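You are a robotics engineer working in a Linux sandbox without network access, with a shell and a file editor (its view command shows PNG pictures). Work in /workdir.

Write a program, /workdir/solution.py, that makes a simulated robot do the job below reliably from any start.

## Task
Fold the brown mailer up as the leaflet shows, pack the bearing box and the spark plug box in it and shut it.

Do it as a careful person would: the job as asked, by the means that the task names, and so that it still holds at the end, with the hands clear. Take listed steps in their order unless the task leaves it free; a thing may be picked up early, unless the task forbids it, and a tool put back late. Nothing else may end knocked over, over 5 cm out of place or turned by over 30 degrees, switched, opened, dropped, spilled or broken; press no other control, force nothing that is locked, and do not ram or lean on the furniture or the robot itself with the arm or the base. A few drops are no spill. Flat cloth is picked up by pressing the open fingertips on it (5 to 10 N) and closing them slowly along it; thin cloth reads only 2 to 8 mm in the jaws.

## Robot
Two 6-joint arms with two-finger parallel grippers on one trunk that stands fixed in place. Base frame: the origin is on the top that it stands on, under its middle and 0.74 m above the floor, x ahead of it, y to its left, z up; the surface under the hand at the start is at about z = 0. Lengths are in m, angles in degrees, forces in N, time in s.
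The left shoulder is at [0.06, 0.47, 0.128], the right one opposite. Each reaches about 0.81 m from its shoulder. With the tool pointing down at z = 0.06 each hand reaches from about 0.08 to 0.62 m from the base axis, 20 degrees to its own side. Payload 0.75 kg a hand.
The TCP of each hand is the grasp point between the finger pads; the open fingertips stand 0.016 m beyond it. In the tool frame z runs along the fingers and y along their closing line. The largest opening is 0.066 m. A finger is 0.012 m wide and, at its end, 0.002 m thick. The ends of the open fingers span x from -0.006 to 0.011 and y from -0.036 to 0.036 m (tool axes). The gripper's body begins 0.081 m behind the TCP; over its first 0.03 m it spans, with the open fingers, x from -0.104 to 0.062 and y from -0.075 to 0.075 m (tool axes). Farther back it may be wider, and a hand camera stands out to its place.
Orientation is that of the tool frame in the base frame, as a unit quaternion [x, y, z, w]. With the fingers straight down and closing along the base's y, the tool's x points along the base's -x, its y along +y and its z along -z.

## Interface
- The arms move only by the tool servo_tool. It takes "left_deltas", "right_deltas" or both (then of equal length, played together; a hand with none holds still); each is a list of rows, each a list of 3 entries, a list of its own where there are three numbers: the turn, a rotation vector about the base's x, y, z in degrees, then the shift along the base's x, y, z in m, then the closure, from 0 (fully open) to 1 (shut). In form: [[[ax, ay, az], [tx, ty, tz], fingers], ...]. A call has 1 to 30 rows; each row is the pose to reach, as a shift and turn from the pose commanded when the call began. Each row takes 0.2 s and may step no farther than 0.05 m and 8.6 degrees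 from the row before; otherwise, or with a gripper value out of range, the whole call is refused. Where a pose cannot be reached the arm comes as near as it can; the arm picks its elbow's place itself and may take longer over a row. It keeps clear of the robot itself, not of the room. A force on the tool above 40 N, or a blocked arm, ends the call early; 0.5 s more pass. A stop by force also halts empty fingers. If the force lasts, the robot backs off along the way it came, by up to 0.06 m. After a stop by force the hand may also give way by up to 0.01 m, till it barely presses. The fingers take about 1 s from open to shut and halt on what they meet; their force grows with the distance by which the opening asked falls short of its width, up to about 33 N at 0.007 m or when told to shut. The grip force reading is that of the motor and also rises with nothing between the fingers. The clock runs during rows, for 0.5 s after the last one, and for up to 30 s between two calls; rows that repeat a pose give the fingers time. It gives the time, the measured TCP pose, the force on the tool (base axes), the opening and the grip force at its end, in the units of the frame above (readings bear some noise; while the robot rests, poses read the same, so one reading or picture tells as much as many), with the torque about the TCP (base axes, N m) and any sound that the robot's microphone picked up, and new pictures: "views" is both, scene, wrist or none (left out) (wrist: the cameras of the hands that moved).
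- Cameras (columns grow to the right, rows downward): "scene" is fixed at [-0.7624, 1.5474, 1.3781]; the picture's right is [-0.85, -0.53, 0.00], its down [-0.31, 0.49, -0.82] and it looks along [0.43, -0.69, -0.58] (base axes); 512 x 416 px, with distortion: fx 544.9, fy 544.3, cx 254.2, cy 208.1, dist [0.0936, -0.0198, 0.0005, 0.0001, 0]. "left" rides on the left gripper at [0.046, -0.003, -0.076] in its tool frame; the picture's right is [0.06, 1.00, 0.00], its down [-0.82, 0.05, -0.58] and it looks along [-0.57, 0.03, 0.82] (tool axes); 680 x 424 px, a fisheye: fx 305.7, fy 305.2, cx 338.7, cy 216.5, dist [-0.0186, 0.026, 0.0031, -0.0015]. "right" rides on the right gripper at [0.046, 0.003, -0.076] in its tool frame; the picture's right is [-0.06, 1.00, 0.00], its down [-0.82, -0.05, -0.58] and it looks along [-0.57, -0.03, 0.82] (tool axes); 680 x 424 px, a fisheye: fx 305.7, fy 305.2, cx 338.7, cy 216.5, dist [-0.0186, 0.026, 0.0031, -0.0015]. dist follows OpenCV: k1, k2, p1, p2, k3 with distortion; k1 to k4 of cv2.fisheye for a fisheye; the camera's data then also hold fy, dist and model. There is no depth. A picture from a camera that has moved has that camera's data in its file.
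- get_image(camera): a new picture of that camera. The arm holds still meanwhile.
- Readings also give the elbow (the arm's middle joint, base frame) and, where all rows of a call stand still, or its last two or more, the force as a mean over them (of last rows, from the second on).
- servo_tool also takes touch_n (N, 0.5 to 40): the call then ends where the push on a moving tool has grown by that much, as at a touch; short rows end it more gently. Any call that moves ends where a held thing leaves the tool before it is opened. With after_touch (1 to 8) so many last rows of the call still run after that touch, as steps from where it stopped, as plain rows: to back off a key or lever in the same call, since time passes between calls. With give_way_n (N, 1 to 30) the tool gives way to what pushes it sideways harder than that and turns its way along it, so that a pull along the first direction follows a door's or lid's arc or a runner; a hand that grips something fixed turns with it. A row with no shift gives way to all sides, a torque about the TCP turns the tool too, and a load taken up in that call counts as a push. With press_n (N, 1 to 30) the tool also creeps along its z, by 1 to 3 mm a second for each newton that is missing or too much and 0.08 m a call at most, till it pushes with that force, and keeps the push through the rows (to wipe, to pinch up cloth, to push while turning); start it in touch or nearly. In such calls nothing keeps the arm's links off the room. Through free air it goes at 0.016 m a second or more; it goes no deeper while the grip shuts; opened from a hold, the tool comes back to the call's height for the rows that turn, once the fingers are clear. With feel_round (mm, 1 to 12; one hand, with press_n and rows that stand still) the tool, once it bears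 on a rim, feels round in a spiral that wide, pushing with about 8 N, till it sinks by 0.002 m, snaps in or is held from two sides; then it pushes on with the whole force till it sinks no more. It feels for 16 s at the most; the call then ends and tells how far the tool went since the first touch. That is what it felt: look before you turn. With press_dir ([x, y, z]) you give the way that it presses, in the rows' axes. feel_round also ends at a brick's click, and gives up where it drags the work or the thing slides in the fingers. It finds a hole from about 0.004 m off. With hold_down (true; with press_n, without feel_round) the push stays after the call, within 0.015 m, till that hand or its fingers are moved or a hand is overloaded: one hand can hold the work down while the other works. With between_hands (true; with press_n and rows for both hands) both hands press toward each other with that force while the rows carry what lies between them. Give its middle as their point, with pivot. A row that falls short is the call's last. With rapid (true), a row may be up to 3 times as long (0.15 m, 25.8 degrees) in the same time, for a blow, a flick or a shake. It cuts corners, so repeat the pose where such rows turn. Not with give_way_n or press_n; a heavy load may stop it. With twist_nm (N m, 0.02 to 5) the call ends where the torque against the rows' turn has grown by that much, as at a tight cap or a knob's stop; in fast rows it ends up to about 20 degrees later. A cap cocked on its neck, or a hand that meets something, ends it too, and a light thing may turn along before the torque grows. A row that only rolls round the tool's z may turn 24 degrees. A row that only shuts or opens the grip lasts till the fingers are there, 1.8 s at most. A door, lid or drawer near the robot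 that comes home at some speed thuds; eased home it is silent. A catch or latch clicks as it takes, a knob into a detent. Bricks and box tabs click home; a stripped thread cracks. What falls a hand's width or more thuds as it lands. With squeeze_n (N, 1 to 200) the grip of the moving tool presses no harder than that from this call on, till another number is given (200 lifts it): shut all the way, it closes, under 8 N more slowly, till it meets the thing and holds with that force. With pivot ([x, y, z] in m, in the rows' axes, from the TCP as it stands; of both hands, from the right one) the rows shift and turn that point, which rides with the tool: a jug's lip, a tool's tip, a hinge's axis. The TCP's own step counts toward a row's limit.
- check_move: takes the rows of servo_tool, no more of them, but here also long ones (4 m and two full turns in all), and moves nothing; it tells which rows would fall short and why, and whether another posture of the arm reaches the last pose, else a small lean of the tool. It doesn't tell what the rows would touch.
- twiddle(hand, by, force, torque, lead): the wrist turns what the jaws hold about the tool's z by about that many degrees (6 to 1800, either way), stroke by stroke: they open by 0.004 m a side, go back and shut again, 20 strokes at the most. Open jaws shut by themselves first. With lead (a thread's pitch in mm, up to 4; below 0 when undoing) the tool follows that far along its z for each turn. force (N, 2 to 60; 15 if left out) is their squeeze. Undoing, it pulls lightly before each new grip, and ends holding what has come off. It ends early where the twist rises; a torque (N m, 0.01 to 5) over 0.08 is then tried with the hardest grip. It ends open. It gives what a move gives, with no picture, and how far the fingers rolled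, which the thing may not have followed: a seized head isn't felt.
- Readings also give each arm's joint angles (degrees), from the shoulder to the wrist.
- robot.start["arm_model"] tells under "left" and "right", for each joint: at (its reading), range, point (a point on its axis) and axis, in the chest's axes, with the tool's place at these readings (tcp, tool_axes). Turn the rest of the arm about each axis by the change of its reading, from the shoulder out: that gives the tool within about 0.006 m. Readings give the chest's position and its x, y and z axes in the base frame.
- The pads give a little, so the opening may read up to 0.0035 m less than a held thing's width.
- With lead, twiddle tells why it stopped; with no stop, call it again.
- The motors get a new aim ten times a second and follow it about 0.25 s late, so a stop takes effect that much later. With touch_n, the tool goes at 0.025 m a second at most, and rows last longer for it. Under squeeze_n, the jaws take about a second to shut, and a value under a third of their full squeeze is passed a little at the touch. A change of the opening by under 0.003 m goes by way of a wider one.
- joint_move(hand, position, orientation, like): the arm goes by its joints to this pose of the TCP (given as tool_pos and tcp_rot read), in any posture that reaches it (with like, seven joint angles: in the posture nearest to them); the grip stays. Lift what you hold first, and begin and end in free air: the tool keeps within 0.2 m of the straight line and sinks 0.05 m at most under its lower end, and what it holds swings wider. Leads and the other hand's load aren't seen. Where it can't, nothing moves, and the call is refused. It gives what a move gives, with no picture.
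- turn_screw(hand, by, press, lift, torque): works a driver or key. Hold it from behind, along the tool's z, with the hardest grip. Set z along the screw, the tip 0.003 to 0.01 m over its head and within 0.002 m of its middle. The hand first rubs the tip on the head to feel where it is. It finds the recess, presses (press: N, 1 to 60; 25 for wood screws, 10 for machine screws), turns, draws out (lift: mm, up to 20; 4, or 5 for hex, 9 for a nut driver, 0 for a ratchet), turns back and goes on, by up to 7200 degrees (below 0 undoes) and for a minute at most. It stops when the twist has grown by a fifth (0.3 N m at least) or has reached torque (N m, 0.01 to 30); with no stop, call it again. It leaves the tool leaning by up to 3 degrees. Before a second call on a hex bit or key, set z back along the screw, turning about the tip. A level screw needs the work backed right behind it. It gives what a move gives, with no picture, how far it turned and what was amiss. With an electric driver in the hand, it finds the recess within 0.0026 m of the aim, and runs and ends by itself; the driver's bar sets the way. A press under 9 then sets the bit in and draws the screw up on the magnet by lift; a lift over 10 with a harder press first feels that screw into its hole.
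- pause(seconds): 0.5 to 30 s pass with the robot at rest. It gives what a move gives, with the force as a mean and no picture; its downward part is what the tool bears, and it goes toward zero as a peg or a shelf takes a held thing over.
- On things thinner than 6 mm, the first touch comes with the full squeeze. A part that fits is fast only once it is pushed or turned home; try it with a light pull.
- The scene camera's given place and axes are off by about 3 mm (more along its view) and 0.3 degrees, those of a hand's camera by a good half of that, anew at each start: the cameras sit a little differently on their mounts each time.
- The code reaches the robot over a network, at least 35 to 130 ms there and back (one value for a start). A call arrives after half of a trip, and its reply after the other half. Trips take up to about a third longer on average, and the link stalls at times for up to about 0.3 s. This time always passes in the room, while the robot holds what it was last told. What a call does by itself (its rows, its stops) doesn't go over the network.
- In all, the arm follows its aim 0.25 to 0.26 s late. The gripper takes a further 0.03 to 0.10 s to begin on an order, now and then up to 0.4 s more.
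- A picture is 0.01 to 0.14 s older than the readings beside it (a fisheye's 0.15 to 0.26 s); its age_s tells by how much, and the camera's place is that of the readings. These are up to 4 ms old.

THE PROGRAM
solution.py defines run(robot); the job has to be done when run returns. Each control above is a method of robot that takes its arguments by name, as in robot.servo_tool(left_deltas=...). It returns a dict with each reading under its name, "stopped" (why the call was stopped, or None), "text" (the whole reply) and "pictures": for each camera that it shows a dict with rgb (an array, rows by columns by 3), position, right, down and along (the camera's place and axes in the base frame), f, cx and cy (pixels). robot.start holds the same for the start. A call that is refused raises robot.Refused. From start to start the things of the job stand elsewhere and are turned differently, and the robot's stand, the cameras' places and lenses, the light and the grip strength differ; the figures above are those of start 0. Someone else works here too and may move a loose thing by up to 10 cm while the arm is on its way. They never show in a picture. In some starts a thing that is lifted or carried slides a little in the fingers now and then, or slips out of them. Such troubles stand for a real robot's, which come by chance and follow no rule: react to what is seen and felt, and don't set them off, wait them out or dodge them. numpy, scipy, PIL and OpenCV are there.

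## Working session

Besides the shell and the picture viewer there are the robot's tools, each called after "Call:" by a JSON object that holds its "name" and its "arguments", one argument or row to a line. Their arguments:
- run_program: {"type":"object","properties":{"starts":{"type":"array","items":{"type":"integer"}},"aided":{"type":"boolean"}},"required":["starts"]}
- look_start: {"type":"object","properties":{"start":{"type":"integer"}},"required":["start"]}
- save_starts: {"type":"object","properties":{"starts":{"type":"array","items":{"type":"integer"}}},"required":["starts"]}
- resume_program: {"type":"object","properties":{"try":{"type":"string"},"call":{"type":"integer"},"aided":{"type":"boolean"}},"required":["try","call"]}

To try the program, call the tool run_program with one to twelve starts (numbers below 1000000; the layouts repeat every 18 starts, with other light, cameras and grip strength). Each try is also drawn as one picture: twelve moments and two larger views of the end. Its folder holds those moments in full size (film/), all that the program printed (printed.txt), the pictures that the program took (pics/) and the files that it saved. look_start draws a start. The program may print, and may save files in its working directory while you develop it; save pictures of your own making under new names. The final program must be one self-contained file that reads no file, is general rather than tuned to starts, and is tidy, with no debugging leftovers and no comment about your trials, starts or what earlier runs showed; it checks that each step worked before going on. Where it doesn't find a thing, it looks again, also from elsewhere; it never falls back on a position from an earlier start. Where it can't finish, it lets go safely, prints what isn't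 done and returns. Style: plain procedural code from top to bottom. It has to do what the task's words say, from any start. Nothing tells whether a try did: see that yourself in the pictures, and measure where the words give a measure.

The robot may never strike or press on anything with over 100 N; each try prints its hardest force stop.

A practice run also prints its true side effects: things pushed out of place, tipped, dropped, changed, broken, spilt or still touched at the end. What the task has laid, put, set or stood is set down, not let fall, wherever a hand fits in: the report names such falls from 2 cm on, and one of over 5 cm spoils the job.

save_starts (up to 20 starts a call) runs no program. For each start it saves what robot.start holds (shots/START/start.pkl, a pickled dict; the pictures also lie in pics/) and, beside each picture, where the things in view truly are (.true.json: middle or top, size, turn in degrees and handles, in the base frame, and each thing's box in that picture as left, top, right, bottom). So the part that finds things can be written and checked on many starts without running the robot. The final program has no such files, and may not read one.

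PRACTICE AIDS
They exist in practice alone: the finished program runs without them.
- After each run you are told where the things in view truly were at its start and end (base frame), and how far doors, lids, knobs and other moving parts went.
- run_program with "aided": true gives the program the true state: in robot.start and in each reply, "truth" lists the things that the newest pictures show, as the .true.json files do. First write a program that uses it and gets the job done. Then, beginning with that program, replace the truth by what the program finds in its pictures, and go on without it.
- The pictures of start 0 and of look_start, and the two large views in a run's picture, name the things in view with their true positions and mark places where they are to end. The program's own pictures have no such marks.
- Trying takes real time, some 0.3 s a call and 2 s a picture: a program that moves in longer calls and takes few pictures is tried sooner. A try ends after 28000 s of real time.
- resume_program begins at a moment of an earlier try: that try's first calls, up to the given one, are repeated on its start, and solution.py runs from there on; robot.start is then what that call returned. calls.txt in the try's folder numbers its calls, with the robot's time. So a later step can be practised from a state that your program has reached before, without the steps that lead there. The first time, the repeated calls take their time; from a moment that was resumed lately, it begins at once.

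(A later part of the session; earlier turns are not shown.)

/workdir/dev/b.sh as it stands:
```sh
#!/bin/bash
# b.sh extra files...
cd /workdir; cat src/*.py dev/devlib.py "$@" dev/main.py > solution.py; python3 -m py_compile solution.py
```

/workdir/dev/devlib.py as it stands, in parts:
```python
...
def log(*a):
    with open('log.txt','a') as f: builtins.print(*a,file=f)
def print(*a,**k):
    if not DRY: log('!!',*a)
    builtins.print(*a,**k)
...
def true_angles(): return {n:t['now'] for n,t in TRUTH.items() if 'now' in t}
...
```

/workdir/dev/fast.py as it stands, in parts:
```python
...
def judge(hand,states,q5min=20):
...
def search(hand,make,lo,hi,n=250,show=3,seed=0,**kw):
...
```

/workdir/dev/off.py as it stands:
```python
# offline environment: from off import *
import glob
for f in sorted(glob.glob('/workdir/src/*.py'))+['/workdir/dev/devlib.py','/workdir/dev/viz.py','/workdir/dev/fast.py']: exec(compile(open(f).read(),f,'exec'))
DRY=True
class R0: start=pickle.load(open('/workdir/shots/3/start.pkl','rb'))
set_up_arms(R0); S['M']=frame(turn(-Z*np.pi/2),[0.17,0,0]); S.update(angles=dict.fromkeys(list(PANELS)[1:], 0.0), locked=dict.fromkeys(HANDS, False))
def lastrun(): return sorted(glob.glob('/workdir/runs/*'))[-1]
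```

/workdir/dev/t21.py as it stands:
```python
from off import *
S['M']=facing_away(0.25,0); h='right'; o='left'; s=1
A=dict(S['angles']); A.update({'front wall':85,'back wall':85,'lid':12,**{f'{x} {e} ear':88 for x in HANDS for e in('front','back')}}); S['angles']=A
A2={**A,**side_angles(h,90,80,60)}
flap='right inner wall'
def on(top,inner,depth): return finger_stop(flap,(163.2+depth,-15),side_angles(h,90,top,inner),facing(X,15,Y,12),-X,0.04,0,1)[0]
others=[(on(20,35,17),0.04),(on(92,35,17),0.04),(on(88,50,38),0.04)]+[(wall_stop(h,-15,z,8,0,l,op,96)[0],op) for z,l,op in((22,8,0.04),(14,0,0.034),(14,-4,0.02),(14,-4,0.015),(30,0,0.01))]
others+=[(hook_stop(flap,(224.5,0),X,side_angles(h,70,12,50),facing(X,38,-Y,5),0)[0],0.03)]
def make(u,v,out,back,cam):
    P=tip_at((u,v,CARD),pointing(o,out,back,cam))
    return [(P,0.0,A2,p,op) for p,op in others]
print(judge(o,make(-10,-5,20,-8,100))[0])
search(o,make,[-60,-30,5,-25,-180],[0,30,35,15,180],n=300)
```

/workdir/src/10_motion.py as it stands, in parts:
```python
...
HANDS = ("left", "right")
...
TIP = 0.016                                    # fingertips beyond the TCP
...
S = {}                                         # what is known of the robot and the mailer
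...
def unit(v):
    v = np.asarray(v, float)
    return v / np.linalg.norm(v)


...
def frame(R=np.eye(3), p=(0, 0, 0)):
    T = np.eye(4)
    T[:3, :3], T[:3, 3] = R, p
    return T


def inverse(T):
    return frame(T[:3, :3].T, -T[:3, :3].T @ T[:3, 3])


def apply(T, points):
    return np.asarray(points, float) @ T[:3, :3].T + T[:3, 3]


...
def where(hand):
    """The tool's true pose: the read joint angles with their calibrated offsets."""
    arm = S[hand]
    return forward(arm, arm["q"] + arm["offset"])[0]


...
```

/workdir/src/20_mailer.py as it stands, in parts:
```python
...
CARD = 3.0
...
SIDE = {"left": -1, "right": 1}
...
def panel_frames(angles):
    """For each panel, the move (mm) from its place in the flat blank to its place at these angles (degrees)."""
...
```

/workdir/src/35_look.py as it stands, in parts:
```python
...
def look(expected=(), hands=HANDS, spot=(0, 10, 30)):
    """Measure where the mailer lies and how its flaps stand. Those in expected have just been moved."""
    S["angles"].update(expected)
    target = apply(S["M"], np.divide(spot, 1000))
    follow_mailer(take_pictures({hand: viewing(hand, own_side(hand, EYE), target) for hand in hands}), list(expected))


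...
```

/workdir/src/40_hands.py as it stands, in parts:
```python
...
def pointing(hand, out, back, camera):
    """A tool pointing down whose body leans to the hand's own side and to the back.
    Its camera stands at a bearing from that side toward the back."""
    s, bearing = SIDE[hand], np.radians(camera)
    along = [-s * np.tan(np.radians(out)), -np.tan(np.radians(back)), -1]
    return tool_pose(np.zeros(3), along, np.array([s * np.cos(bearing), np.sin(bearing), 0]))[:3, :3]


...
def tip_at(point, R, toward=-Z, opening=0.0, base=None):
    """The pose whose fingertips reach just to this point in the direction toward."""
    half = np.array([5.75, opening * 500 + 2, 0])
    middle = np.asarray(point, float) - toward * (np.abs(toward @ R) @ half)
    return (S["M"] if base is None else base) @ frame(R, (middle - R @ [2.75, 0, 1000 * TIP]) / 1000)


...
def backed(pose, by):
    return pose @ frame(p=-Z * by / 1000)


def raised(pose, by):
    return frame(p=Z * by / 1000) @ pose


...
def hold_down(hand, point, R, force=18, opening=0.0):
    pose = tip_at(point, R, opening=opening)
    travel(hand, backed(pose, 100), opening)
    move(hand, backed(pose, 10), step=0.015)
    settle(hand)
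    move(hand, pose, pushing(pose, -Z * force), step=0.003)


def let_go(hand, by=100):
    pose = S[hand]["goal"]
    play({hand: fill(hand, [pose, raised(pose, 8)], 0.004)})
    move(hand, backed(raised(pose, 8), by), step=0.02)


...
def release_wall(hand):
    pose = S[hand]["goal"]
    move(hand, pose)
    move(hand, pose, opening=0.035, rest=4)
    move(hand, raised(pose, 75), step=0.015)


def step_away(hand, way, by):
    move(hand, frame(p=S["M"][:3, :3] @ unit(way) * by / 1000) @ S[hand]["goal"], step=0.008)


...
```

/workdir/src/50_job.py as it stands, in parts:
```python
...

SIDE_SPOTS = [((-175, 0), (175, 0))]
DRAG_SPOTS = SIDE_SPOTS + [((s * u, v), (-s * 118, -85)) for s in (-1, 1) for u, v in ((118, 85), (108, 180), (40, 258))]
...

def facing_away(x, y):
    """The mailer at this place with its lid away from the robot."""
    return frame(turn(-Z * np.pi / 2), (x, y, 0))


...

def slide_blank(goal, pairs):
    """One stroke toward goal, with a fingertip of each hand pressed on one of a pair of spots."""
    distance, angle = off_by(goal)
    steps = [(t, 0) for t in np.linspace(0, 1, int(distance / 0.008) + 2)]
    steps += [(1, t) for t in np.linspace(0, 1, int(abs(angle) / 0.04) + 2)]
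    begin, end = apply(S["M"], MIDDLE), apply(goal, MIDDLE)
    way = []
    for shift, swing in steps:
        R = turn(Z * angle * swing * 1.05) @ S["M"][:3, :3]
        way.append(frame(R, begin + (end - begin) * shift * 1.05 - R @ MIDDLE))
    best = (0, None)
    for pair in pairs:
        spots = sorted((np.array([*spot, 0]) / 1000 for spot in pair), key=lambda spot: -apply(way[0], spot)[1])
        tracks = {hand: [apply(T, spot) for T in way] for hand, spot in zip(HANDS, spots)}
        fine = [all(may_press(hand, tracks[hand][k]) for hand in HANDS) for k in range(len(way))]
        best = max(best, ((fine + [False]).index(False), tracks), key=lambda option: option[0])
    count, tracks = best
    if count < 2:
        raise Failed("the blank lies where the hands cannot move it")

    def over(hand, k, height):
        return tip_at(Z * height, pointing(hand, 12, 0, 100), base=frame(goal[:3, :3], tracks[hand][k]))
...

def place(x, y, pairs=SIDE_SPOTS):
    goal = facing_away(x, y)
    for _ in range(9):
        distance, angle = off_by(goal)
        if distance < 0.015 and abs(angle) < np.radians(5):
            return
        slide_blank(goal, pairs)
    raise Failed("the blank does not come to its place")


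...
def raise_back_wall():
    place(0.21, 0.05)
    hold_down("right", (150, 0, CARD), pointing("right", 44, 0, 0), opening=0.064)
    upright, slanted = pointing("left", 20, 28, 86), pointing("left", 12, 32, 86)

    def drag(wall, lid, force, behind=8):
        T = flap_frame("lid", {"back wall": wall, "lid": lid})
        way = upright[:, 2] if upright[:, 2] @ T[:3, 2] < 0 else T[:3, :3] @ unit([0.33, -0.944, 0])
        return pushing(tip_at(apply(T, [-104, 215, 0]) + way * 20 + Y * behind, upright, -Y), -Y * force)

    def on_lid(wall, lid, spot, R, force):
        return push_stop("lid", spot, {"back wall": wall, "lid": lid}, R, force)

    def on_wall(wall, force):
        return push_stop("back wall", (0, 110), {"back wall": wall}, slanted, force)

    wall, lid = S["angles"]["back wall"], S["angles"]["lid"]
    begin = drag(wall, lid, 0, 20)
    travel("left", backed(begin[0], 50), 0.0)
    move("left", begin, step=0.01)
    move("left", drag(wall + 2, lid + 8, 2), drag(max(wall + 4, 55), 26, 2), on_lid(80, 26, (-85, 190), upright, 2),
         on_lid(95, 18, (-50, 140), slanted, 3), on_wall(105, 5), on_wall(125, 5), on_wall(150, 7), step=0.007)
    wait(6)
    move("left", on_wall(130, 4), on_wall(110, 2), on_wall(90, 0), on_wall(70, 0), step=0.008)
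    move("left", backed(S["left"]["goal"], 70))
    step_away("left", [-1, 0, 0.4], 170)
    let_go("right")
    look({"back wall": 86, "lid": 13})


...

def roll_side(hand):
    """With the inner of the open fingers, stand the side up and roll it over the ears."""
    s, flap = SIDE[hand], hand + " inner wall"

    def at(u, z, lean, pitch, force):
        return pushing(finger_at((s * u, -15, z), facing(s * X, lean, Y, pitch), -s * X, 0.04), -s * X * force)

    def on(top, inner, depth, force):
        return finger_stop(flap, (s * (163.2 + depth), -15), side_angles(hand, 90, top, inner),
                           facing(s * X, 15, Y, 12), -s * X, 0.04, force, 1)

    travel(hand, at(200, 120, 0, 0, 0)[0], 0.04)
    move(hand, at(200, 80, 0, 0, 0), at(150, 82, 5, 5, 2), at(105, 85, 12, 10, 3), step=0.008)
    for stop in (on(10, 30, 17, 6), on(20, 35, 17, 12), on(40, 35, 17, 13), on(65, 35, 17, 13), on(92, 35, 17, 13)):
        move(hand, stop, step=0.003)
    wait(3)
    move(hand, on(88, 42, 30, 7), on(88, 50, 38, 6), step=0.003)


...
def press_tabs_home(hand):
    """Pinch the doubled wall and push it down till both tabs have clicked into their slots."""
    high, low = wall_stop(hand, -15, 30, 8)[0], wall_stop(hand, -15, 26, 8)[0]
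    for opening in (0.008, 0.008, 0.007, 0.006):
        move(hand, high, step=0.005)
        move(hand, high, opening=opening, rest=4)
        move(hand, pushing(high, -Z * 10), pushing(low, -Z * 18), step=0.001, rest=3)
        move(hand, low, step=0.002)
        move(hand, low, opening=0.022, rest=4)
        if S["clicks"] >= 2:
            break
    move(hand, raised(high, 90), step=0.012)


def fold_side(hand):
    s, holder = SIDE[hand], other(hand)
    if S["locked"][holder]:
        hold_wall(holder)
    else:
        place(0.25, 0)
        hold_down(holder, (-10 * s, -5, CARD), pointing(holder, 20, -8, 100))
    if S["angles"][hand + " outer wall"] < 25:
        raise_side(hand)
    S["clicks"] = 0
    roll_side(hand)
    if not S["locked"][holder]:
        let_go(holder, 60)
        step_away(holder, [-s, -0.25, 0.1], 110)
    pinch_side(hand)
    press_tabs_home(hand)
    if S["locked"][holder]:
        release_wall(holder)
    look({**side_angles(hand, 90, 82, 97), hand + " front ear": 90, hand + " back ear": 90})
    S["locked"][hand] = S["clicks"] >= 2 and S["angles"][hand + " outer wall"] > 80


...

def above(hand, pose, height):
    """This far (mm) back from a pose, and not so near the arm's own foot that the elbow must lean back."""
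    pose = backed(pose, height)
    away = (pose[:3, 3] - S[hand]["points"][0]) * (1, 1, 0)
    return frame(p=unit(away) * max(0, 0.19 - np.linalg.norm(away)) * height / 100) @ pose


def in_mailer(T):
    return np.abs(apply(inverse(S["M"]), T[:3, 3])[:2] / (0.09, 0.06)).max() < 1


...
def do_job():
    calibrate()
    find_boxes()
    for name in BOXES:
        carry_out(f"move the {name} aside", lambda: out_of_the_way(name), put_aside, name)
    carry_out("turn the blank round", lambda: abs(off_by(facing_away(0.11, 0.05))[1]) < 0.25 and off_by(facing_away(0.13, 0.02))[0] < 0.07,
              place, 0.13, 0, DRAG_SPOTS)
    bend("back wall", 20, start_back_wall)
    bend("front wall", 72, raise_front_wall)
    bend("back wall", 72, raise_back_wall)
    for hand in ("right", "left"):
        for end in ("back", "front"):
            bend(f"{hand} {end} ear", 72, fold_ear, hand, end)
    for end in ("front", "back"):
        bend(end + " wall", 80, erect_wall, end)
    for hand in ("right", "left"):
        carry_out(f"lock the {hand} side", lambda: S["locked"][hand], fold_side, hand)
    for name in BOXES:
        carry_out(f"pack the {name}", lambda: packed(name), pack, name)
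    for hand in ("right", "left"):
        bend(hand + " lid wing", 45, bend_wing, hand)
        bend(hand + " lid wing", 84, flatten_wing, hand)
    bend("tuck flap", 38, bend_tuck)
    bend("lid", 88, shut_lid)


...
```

```bash
cd /workdir; python3 - <<'E'
import re
p='src/50_job.py'; s=open(p).read()
old=s[s.index('SIDE_SPOTS = ['):s.index('def facing_away')]
new='''SPOTS = {"inner wall": (175, 0), "back ear": (118, 85), "front ear": (118, -85), "lid wing": (108, 180),
         "tuck flap": (40, 258), "front wall": (45, -92)}
SPOT_PAIRS = [("inner wall", -1, "inner wall"), ("back ear", -1, "front ear"), ("lid wing", -1, "front ear"),
              ("tuck flap", -1, "front ear"), ("tuck flap", 1, "front wall")]


def flat_pairs():
    """The pairs of spots (m) on card that still lies on the bench, far enough apart for a hand on each."""
    frames = panel_frames(S["angles"])

    def spot(flap, s):
        T = frames.get(flap, frames.get(f"{HANDS[s > 0]} {flap}"))
        return apply(T, [s * SPOTS[flap][0], SPOTS[flap][1], 0]) / 1000

    pairs = [(spot(first, s), spot(second, s * same)) for first, same, second in SPOT_PAIRS for s in (-1, 1)]
    return [np.multiply(pair, (1, 1, 0)) for pair in pairs if max(pair[0][2], pair[1][2]) < 0.008]


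'''
s=s.replace(old,new)
s=s.replace('def slide_blank(goal, pairs):','def slide_blank(goal):')
s=s.replace('''    for pair in pairs:
        spots = sorted((np.array([*spot, 0]) / 1000 for spot in pair), key=lambda spot: -apply(way[0], spot)[1])
''','''    for pair in flat_pairs():
        spots = sorted(pair, key=lambda spot: -apply(way[0], spot)[1])
''')
s=s.replace('def place(x, y, pairs=SIDE_SPOTS):','def place(x, y):').replace('slide_blank(goal, pairs)','slide_blank(goal)').replace('place, 0.13, 0, DRAG_SPOTS)','place, 0.13, 0)')
s=s.replace('''        move(hand, low, step=0.002)
        move(hand, low, opening=0.022, rest=4)
''','''        move(hand, where(hand), step=0.004)
        move(hand, S[hand]["goal"], opening=0.022, rest=4)
''').replace('for opening in (0.008, 0.008, 0.007, 0.006):','for opening in (0.008, 0.007, 0.006, 0.007, 0.008):')
s=s.replace('''        hold_down(holder, (-10 * s, -5, CARD), pointing(holder, 20, -8, 100))
    if S["angles"]''','''        hold_down(holder, (-23 * s, -17, CARD), pointing(holder, 25, -6, 180))
    if S["angles"]''')
s=s.replace('''    if not S["locked"][holder]:
        let_go(holder, 60)
        step_away(holder, [-s, -0.25, 0.1], 110)
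''','').replace('''        release_wall(holder)
    look({**side_angles''','''        release_wall(holder)
    else:
        let_go(holder)
    look({**side_angles''')
open(p,'w').write(s)
p='src/40_hands.py'; s=open(p).read()
s=s.replace('''def raised(pose, by):''','''def above(hand, pose, height):
    """This far (mm) back from a pose, and not so near the arm's own foot that the elbow must lean back."""
    pose = backed(pose, height)
    away = (pose[:3, 3] - S[hand]["points"][0]) * (1, 1, 0)
    return frame(p=unit(away) * max(0, 0.19 - np.linalg.norm(away)) * height / 100) @ pose


def raised(pose, by):''')
open(p,'w').write(s)
p='src/50_job.py'; s=open(p).read()
i=s.index('def above('); j=s.index('def in_mailer'); s=s[:i]+s[j:]
open(p,'w').write(s)
E
cat > dev/spy.py <<'E'
# truth after each move of chosen steps
SPY={'roll_side':'wall','pinch_side':'wall','press_tabs_home':'wall','shut_lid':'lid'}
_move=move
def move(hand,*a,**k):
    _move(hand,*a,**k); fr=sys._getframe(1)
    if fr.f_code.co_name in SPY and not DRY:
        S['robot'].get_image(camera=hand); A=true_angles(); t=TRUTH['brown mailer']; r=S['reply']
        tip=1000*apply(inverse(S['M'])@where(hand),[0.00275,0,TIP]); rel=1000*apply(inverse(S['M']),t['centre'])
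        ks=[hand+' outer wall',hand+' wall top',hand+' inner wall',hand+' front ear',hand+' back ear','front wall','back wall'] if SPY[fr.f_code.co_name]=='wall' else ['lid','tuck flap','left lid wing','right lid wing','front wall','back wall']
        I=lambda v:' '.join('%d'%round(x) for x in v)
        log(f"      .{fr.f_code.co_name[:5]} {S['robot']._calls} [{I(A[n] for n in ks)}] tip {I(tip)} F {I(S['M'][:3,:3].T@r[hand+'_contact_force'])} op {r[hand+'_opening']*1000:.0f}/{r[hand+'_finger_force']:.0f} M {I(rel)} t{t['tilt']}")
E
cd dev; for k in 3 7; do python3 dry.py $k 2>&1 | tail -30 | cut -c1-150; done
```

```text
l fold_side 304 hold_down rail/tf:6@100 [ 65   3 113   8  39 148]
r pinch_side 280 pinch_side rail/*cam:7@50 [  70   22  100  -10   59 -105]
l fold_side 315 look rail/tf:6@3 [ 69 -15 112  -1  72   1]
r carry 365 carry finger+1/riw:6@100 finger+1/rwt:7@100 [  72   30   87  -13   59 -102]
r carry 366 carry root+1/riw:7@11 [  74   23   80  -12   74 -103]
l carry 365 carry finger-1/liw:6@100 finger-1/lwt:7@100 [  71   29   90  -13   58 -102]
l carry 366 carry root-1/liw:7@11 [  74   21   83  -12   73 -103]
l fold_side 304 hold_down rail/tf:6@100 [ 65   3 113   8  39 148]
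r pinch_side 280 pinch_side rail/*cam:7@50 [  70   22  100  -10   59 -105]
l fold_side 315 look rail/tf:6@3 [ 69 -15 112  -1  72   1]
l carry 365 carry finger-1/liw:6@100 finger-1/lwt:7@100 [  72   31   86  -13   60 -102]
l carry 366 carry root-1/liw:7@11 [  74   24   78  -12   75 -103]
r pick_up 343 pick_up  lim2=4 [ 62 -24 152 -12  59 -52]
r carry 365 carry finger+1/riw:6@100 finger+1/rwt:7@100 [  71   28   91  -14   58 -102]
r carry 366 carry root+1/riw:7@11 [  74   20   84  -12   73 -103]
```

```bash
cd /workdir/dev; cat >> t21.py <<'E'
A3={**A,'back wall':90,'lid':14}
def make2(u,v,out,back,cam):
    P=tip_at((u,v,CARD),pointing(o,out,back,cam))
    return make(u,v,out,back,cam)+[(backed(P,d),0.0,A3,None,0) for d in (50,100)]
search(o,make2,[-50,-30,15,-25,140],[-10,10,35,0,220],n=400)
E
sed -i 's/^search(o,make,.*//' t21.py; python3 t21.py
```

```text
(np.float64(-7.112867736816406), 'rail/rail*')
4.8 cam/rail* [-34.   6.  19. -23. 164.] [  73.   20.  111.  -33.   29. -158.] [  77.    4.  114.  -26.   42. -164.]
4.8 cam/rail* [-34.   6.  19. -23. 164.] [  73.   20.  111.  -33.   29. -158.] [  77.    4.  114.  -26.   42. -164.]
4.6 cam/rail* [-34.   7.  19. -23. 165.] [  72.   20.  111.  -33.   29. -160.] [  77.    4.  114.  -26.   42. -165.]
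```

```bash
cd /workdir/dev; sed -i 's/^search(o,make2.*//' t21.py; cat >> t21.py <<'E'
print(np.degrees(S[o]['limits']).round())
for x in [(-23,-17,25,-6,180),(-28,-8,23,-13,185),(-28,-8,23,-13,195),(-28,-8,23,-13,150),(-34,6,19,-23,150),(-34,6,19,-23,140),(-34,6,19,-23,200)]:
    w,Q=judge(o,make2(*x)); print(x,w,Q[0],Q[-1])
search(o,make2,[-50,-30,15,-25,-30],[-10,10,35,0,30],n=300)
search(o,make2,[-50,-30,15,-25,182],[-10,10,35,-9,220],n=300)
E
python3 t21.py
```

```text
(np.float64(-7.112867736816406), 'rail/rail*')
[[-174.  -29.    3. -174. -104. -174.]
 [ 174.   69.  177.  174.  125.  174.]]
(-23, -17, 25, -6, 180) (np.float64(-8.935661315917969), 'rail/left lid wing') [ 67.  19. 111.  11.  25. 146.] [ 65.   3. 114.   8.  38. 149.]
(-28, -8, 23, -13, 185) (np.float64(-3.9117431640625), 'rail/left lid wing') [ 69.  19. 111.  -8.  24. 157.] [ 70.   2. 115.  -6.  37. 156.]
(-28, -8, 23, -13, 195) (np.float64(-5.2283172607421875), 'rail/left lid wing') [ 69.  19. 111.  -8.  24. 147.] [ 70.   2. 115.  -6.  37. 146.]
(-28, -8, 23, -13, 150) (np.float64(-1.0492401123046875), 'rail/left lid wing') [  69.   19.  111.   -8.   24. -164.] [  70.    2.  115.   -6.   37. -166.]
(-34, 6, 19, -23, 150) (np.float64(2.2058486938476562), 'finger-1/left front ear') [  73.   20.  111.  -33.   29. -143.] [  77.    4.  114.  -26.   42. -149.]
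(-34, 6, 19, -23, 140) (np.float64(-0.2236919403076172), 'root-1/left front ear') [  73.   20.  111.  -33.   29. -132.] [  77.    4.  114.  -26.   42. -138.]
(-34, 6, 19, -23, 200) (np.float64(-0.5336151123046875), 'root+1/left front ear') [ 72.  20. 111. -33.  29. 167.] [ 77.   4. 114. -26.  42. 161.]
0.2 root-1/left front ear [-22. -16.  29. -12.  12.] [ 69.  18. 114.  -0.  17. -37.] [ 69.   0. 120.   0.  30. -37.]
0.1 rail/left lid wing [-23. -16.  28. -12.  14.] [ 69.  18. 114.  -2.  18. -37.] [ 69.   1. 119.  -1.  31. -38.]
0.0 bracket/rail* [-22. -16.  28. -12.  12.] [ 69.  18. 113.  -2.  19. -35.] [ 69.   1. 118.  -1.  31. -36.]
3.9 cam/rail* [-31. -16.  19. -13. 182.] [ 71.  19. 109. -11.  30. 165.] [ 72.   4. 111.  -9.  44. 163.]
3.9 cam/rail* [-31. -16.  19. -13. 182.] [ 71.  19. 109. -11.  30. 165.] [ 72.   4. 111.  -9.  44. 163.]
3.9 cam/rail* [-31. -16.  19. -13. 182.] [ 71.  19. 109. -11.  30. 165.] [ 72.   4. 111.  -9.  44. 163.]
```

```bash
cd /workdir; python3 - <<'E'
p='src/50_job.py'; s=open(p).read()
s=s.replace('hold_down(holder, (-23 * s, -17, CARD), pointing(holder, 25, -6, 180))','hold_down(holder, (-10 * s, -5, CARD), pointing(holder, 20, -8, 100))')
s=s.replace('''    roll_side(hand)
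    pinch_side''','''    roll_side(hand)
    if not S["locked"][holder]:
        let_go(holder, 60)
        step_away(holder, [-s, -0.25, 0.1], 110)
        hold_flat_side(holder)
    pinch_side''')
s=s.replace('''hold_down("right", (150, 0, CARD), pointing("right", 44, 0, 0), opening=0.064)''','''hold_flat_side("right")''')
s=s.replace('''    move(hand, raised(high, 90), step=0.012)
''','''    move(hand, high, opening=0.045, rest=3)
    move(hand, raised(high, 90), step=0.012)
''')
open(p,'w').write(s)
p='src/40_hands.py'; s=open(p).read()
s=s.replace('''def let_go(''','''def hold_flat_side(hand):
    hold_down(hand, (150 * SIDE[hand], 0, CARD), pointing(hand, 44, 0, 0), opening=0.064)


def let_go(''')
open(p,'w').write(s)
E
cd dev; python3 dry.py 3 | cut -c1-150; ./b.sh dev/aided.py dev/spy.py
```

```text
l fold_side 311 fold_side rail/*rail:8@88 [  68   23  101    0   34 -120]
r carry 370 carry finger+1/riw:6@100 finger+1/rwt:7@100 [  72   30   87  -13   59 -102]
r carry 371 carry root+1/riw:7@11 [  74   23   80  -12   74 -103]
l carry 370 carry finger-1/liw:6@100 finger-1/lwt:7@100 [  71   29   90  -13   58 -102]
l carry 371 carry root-1/liw:7@11 [  74   21   83  -12   73 -103]
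```

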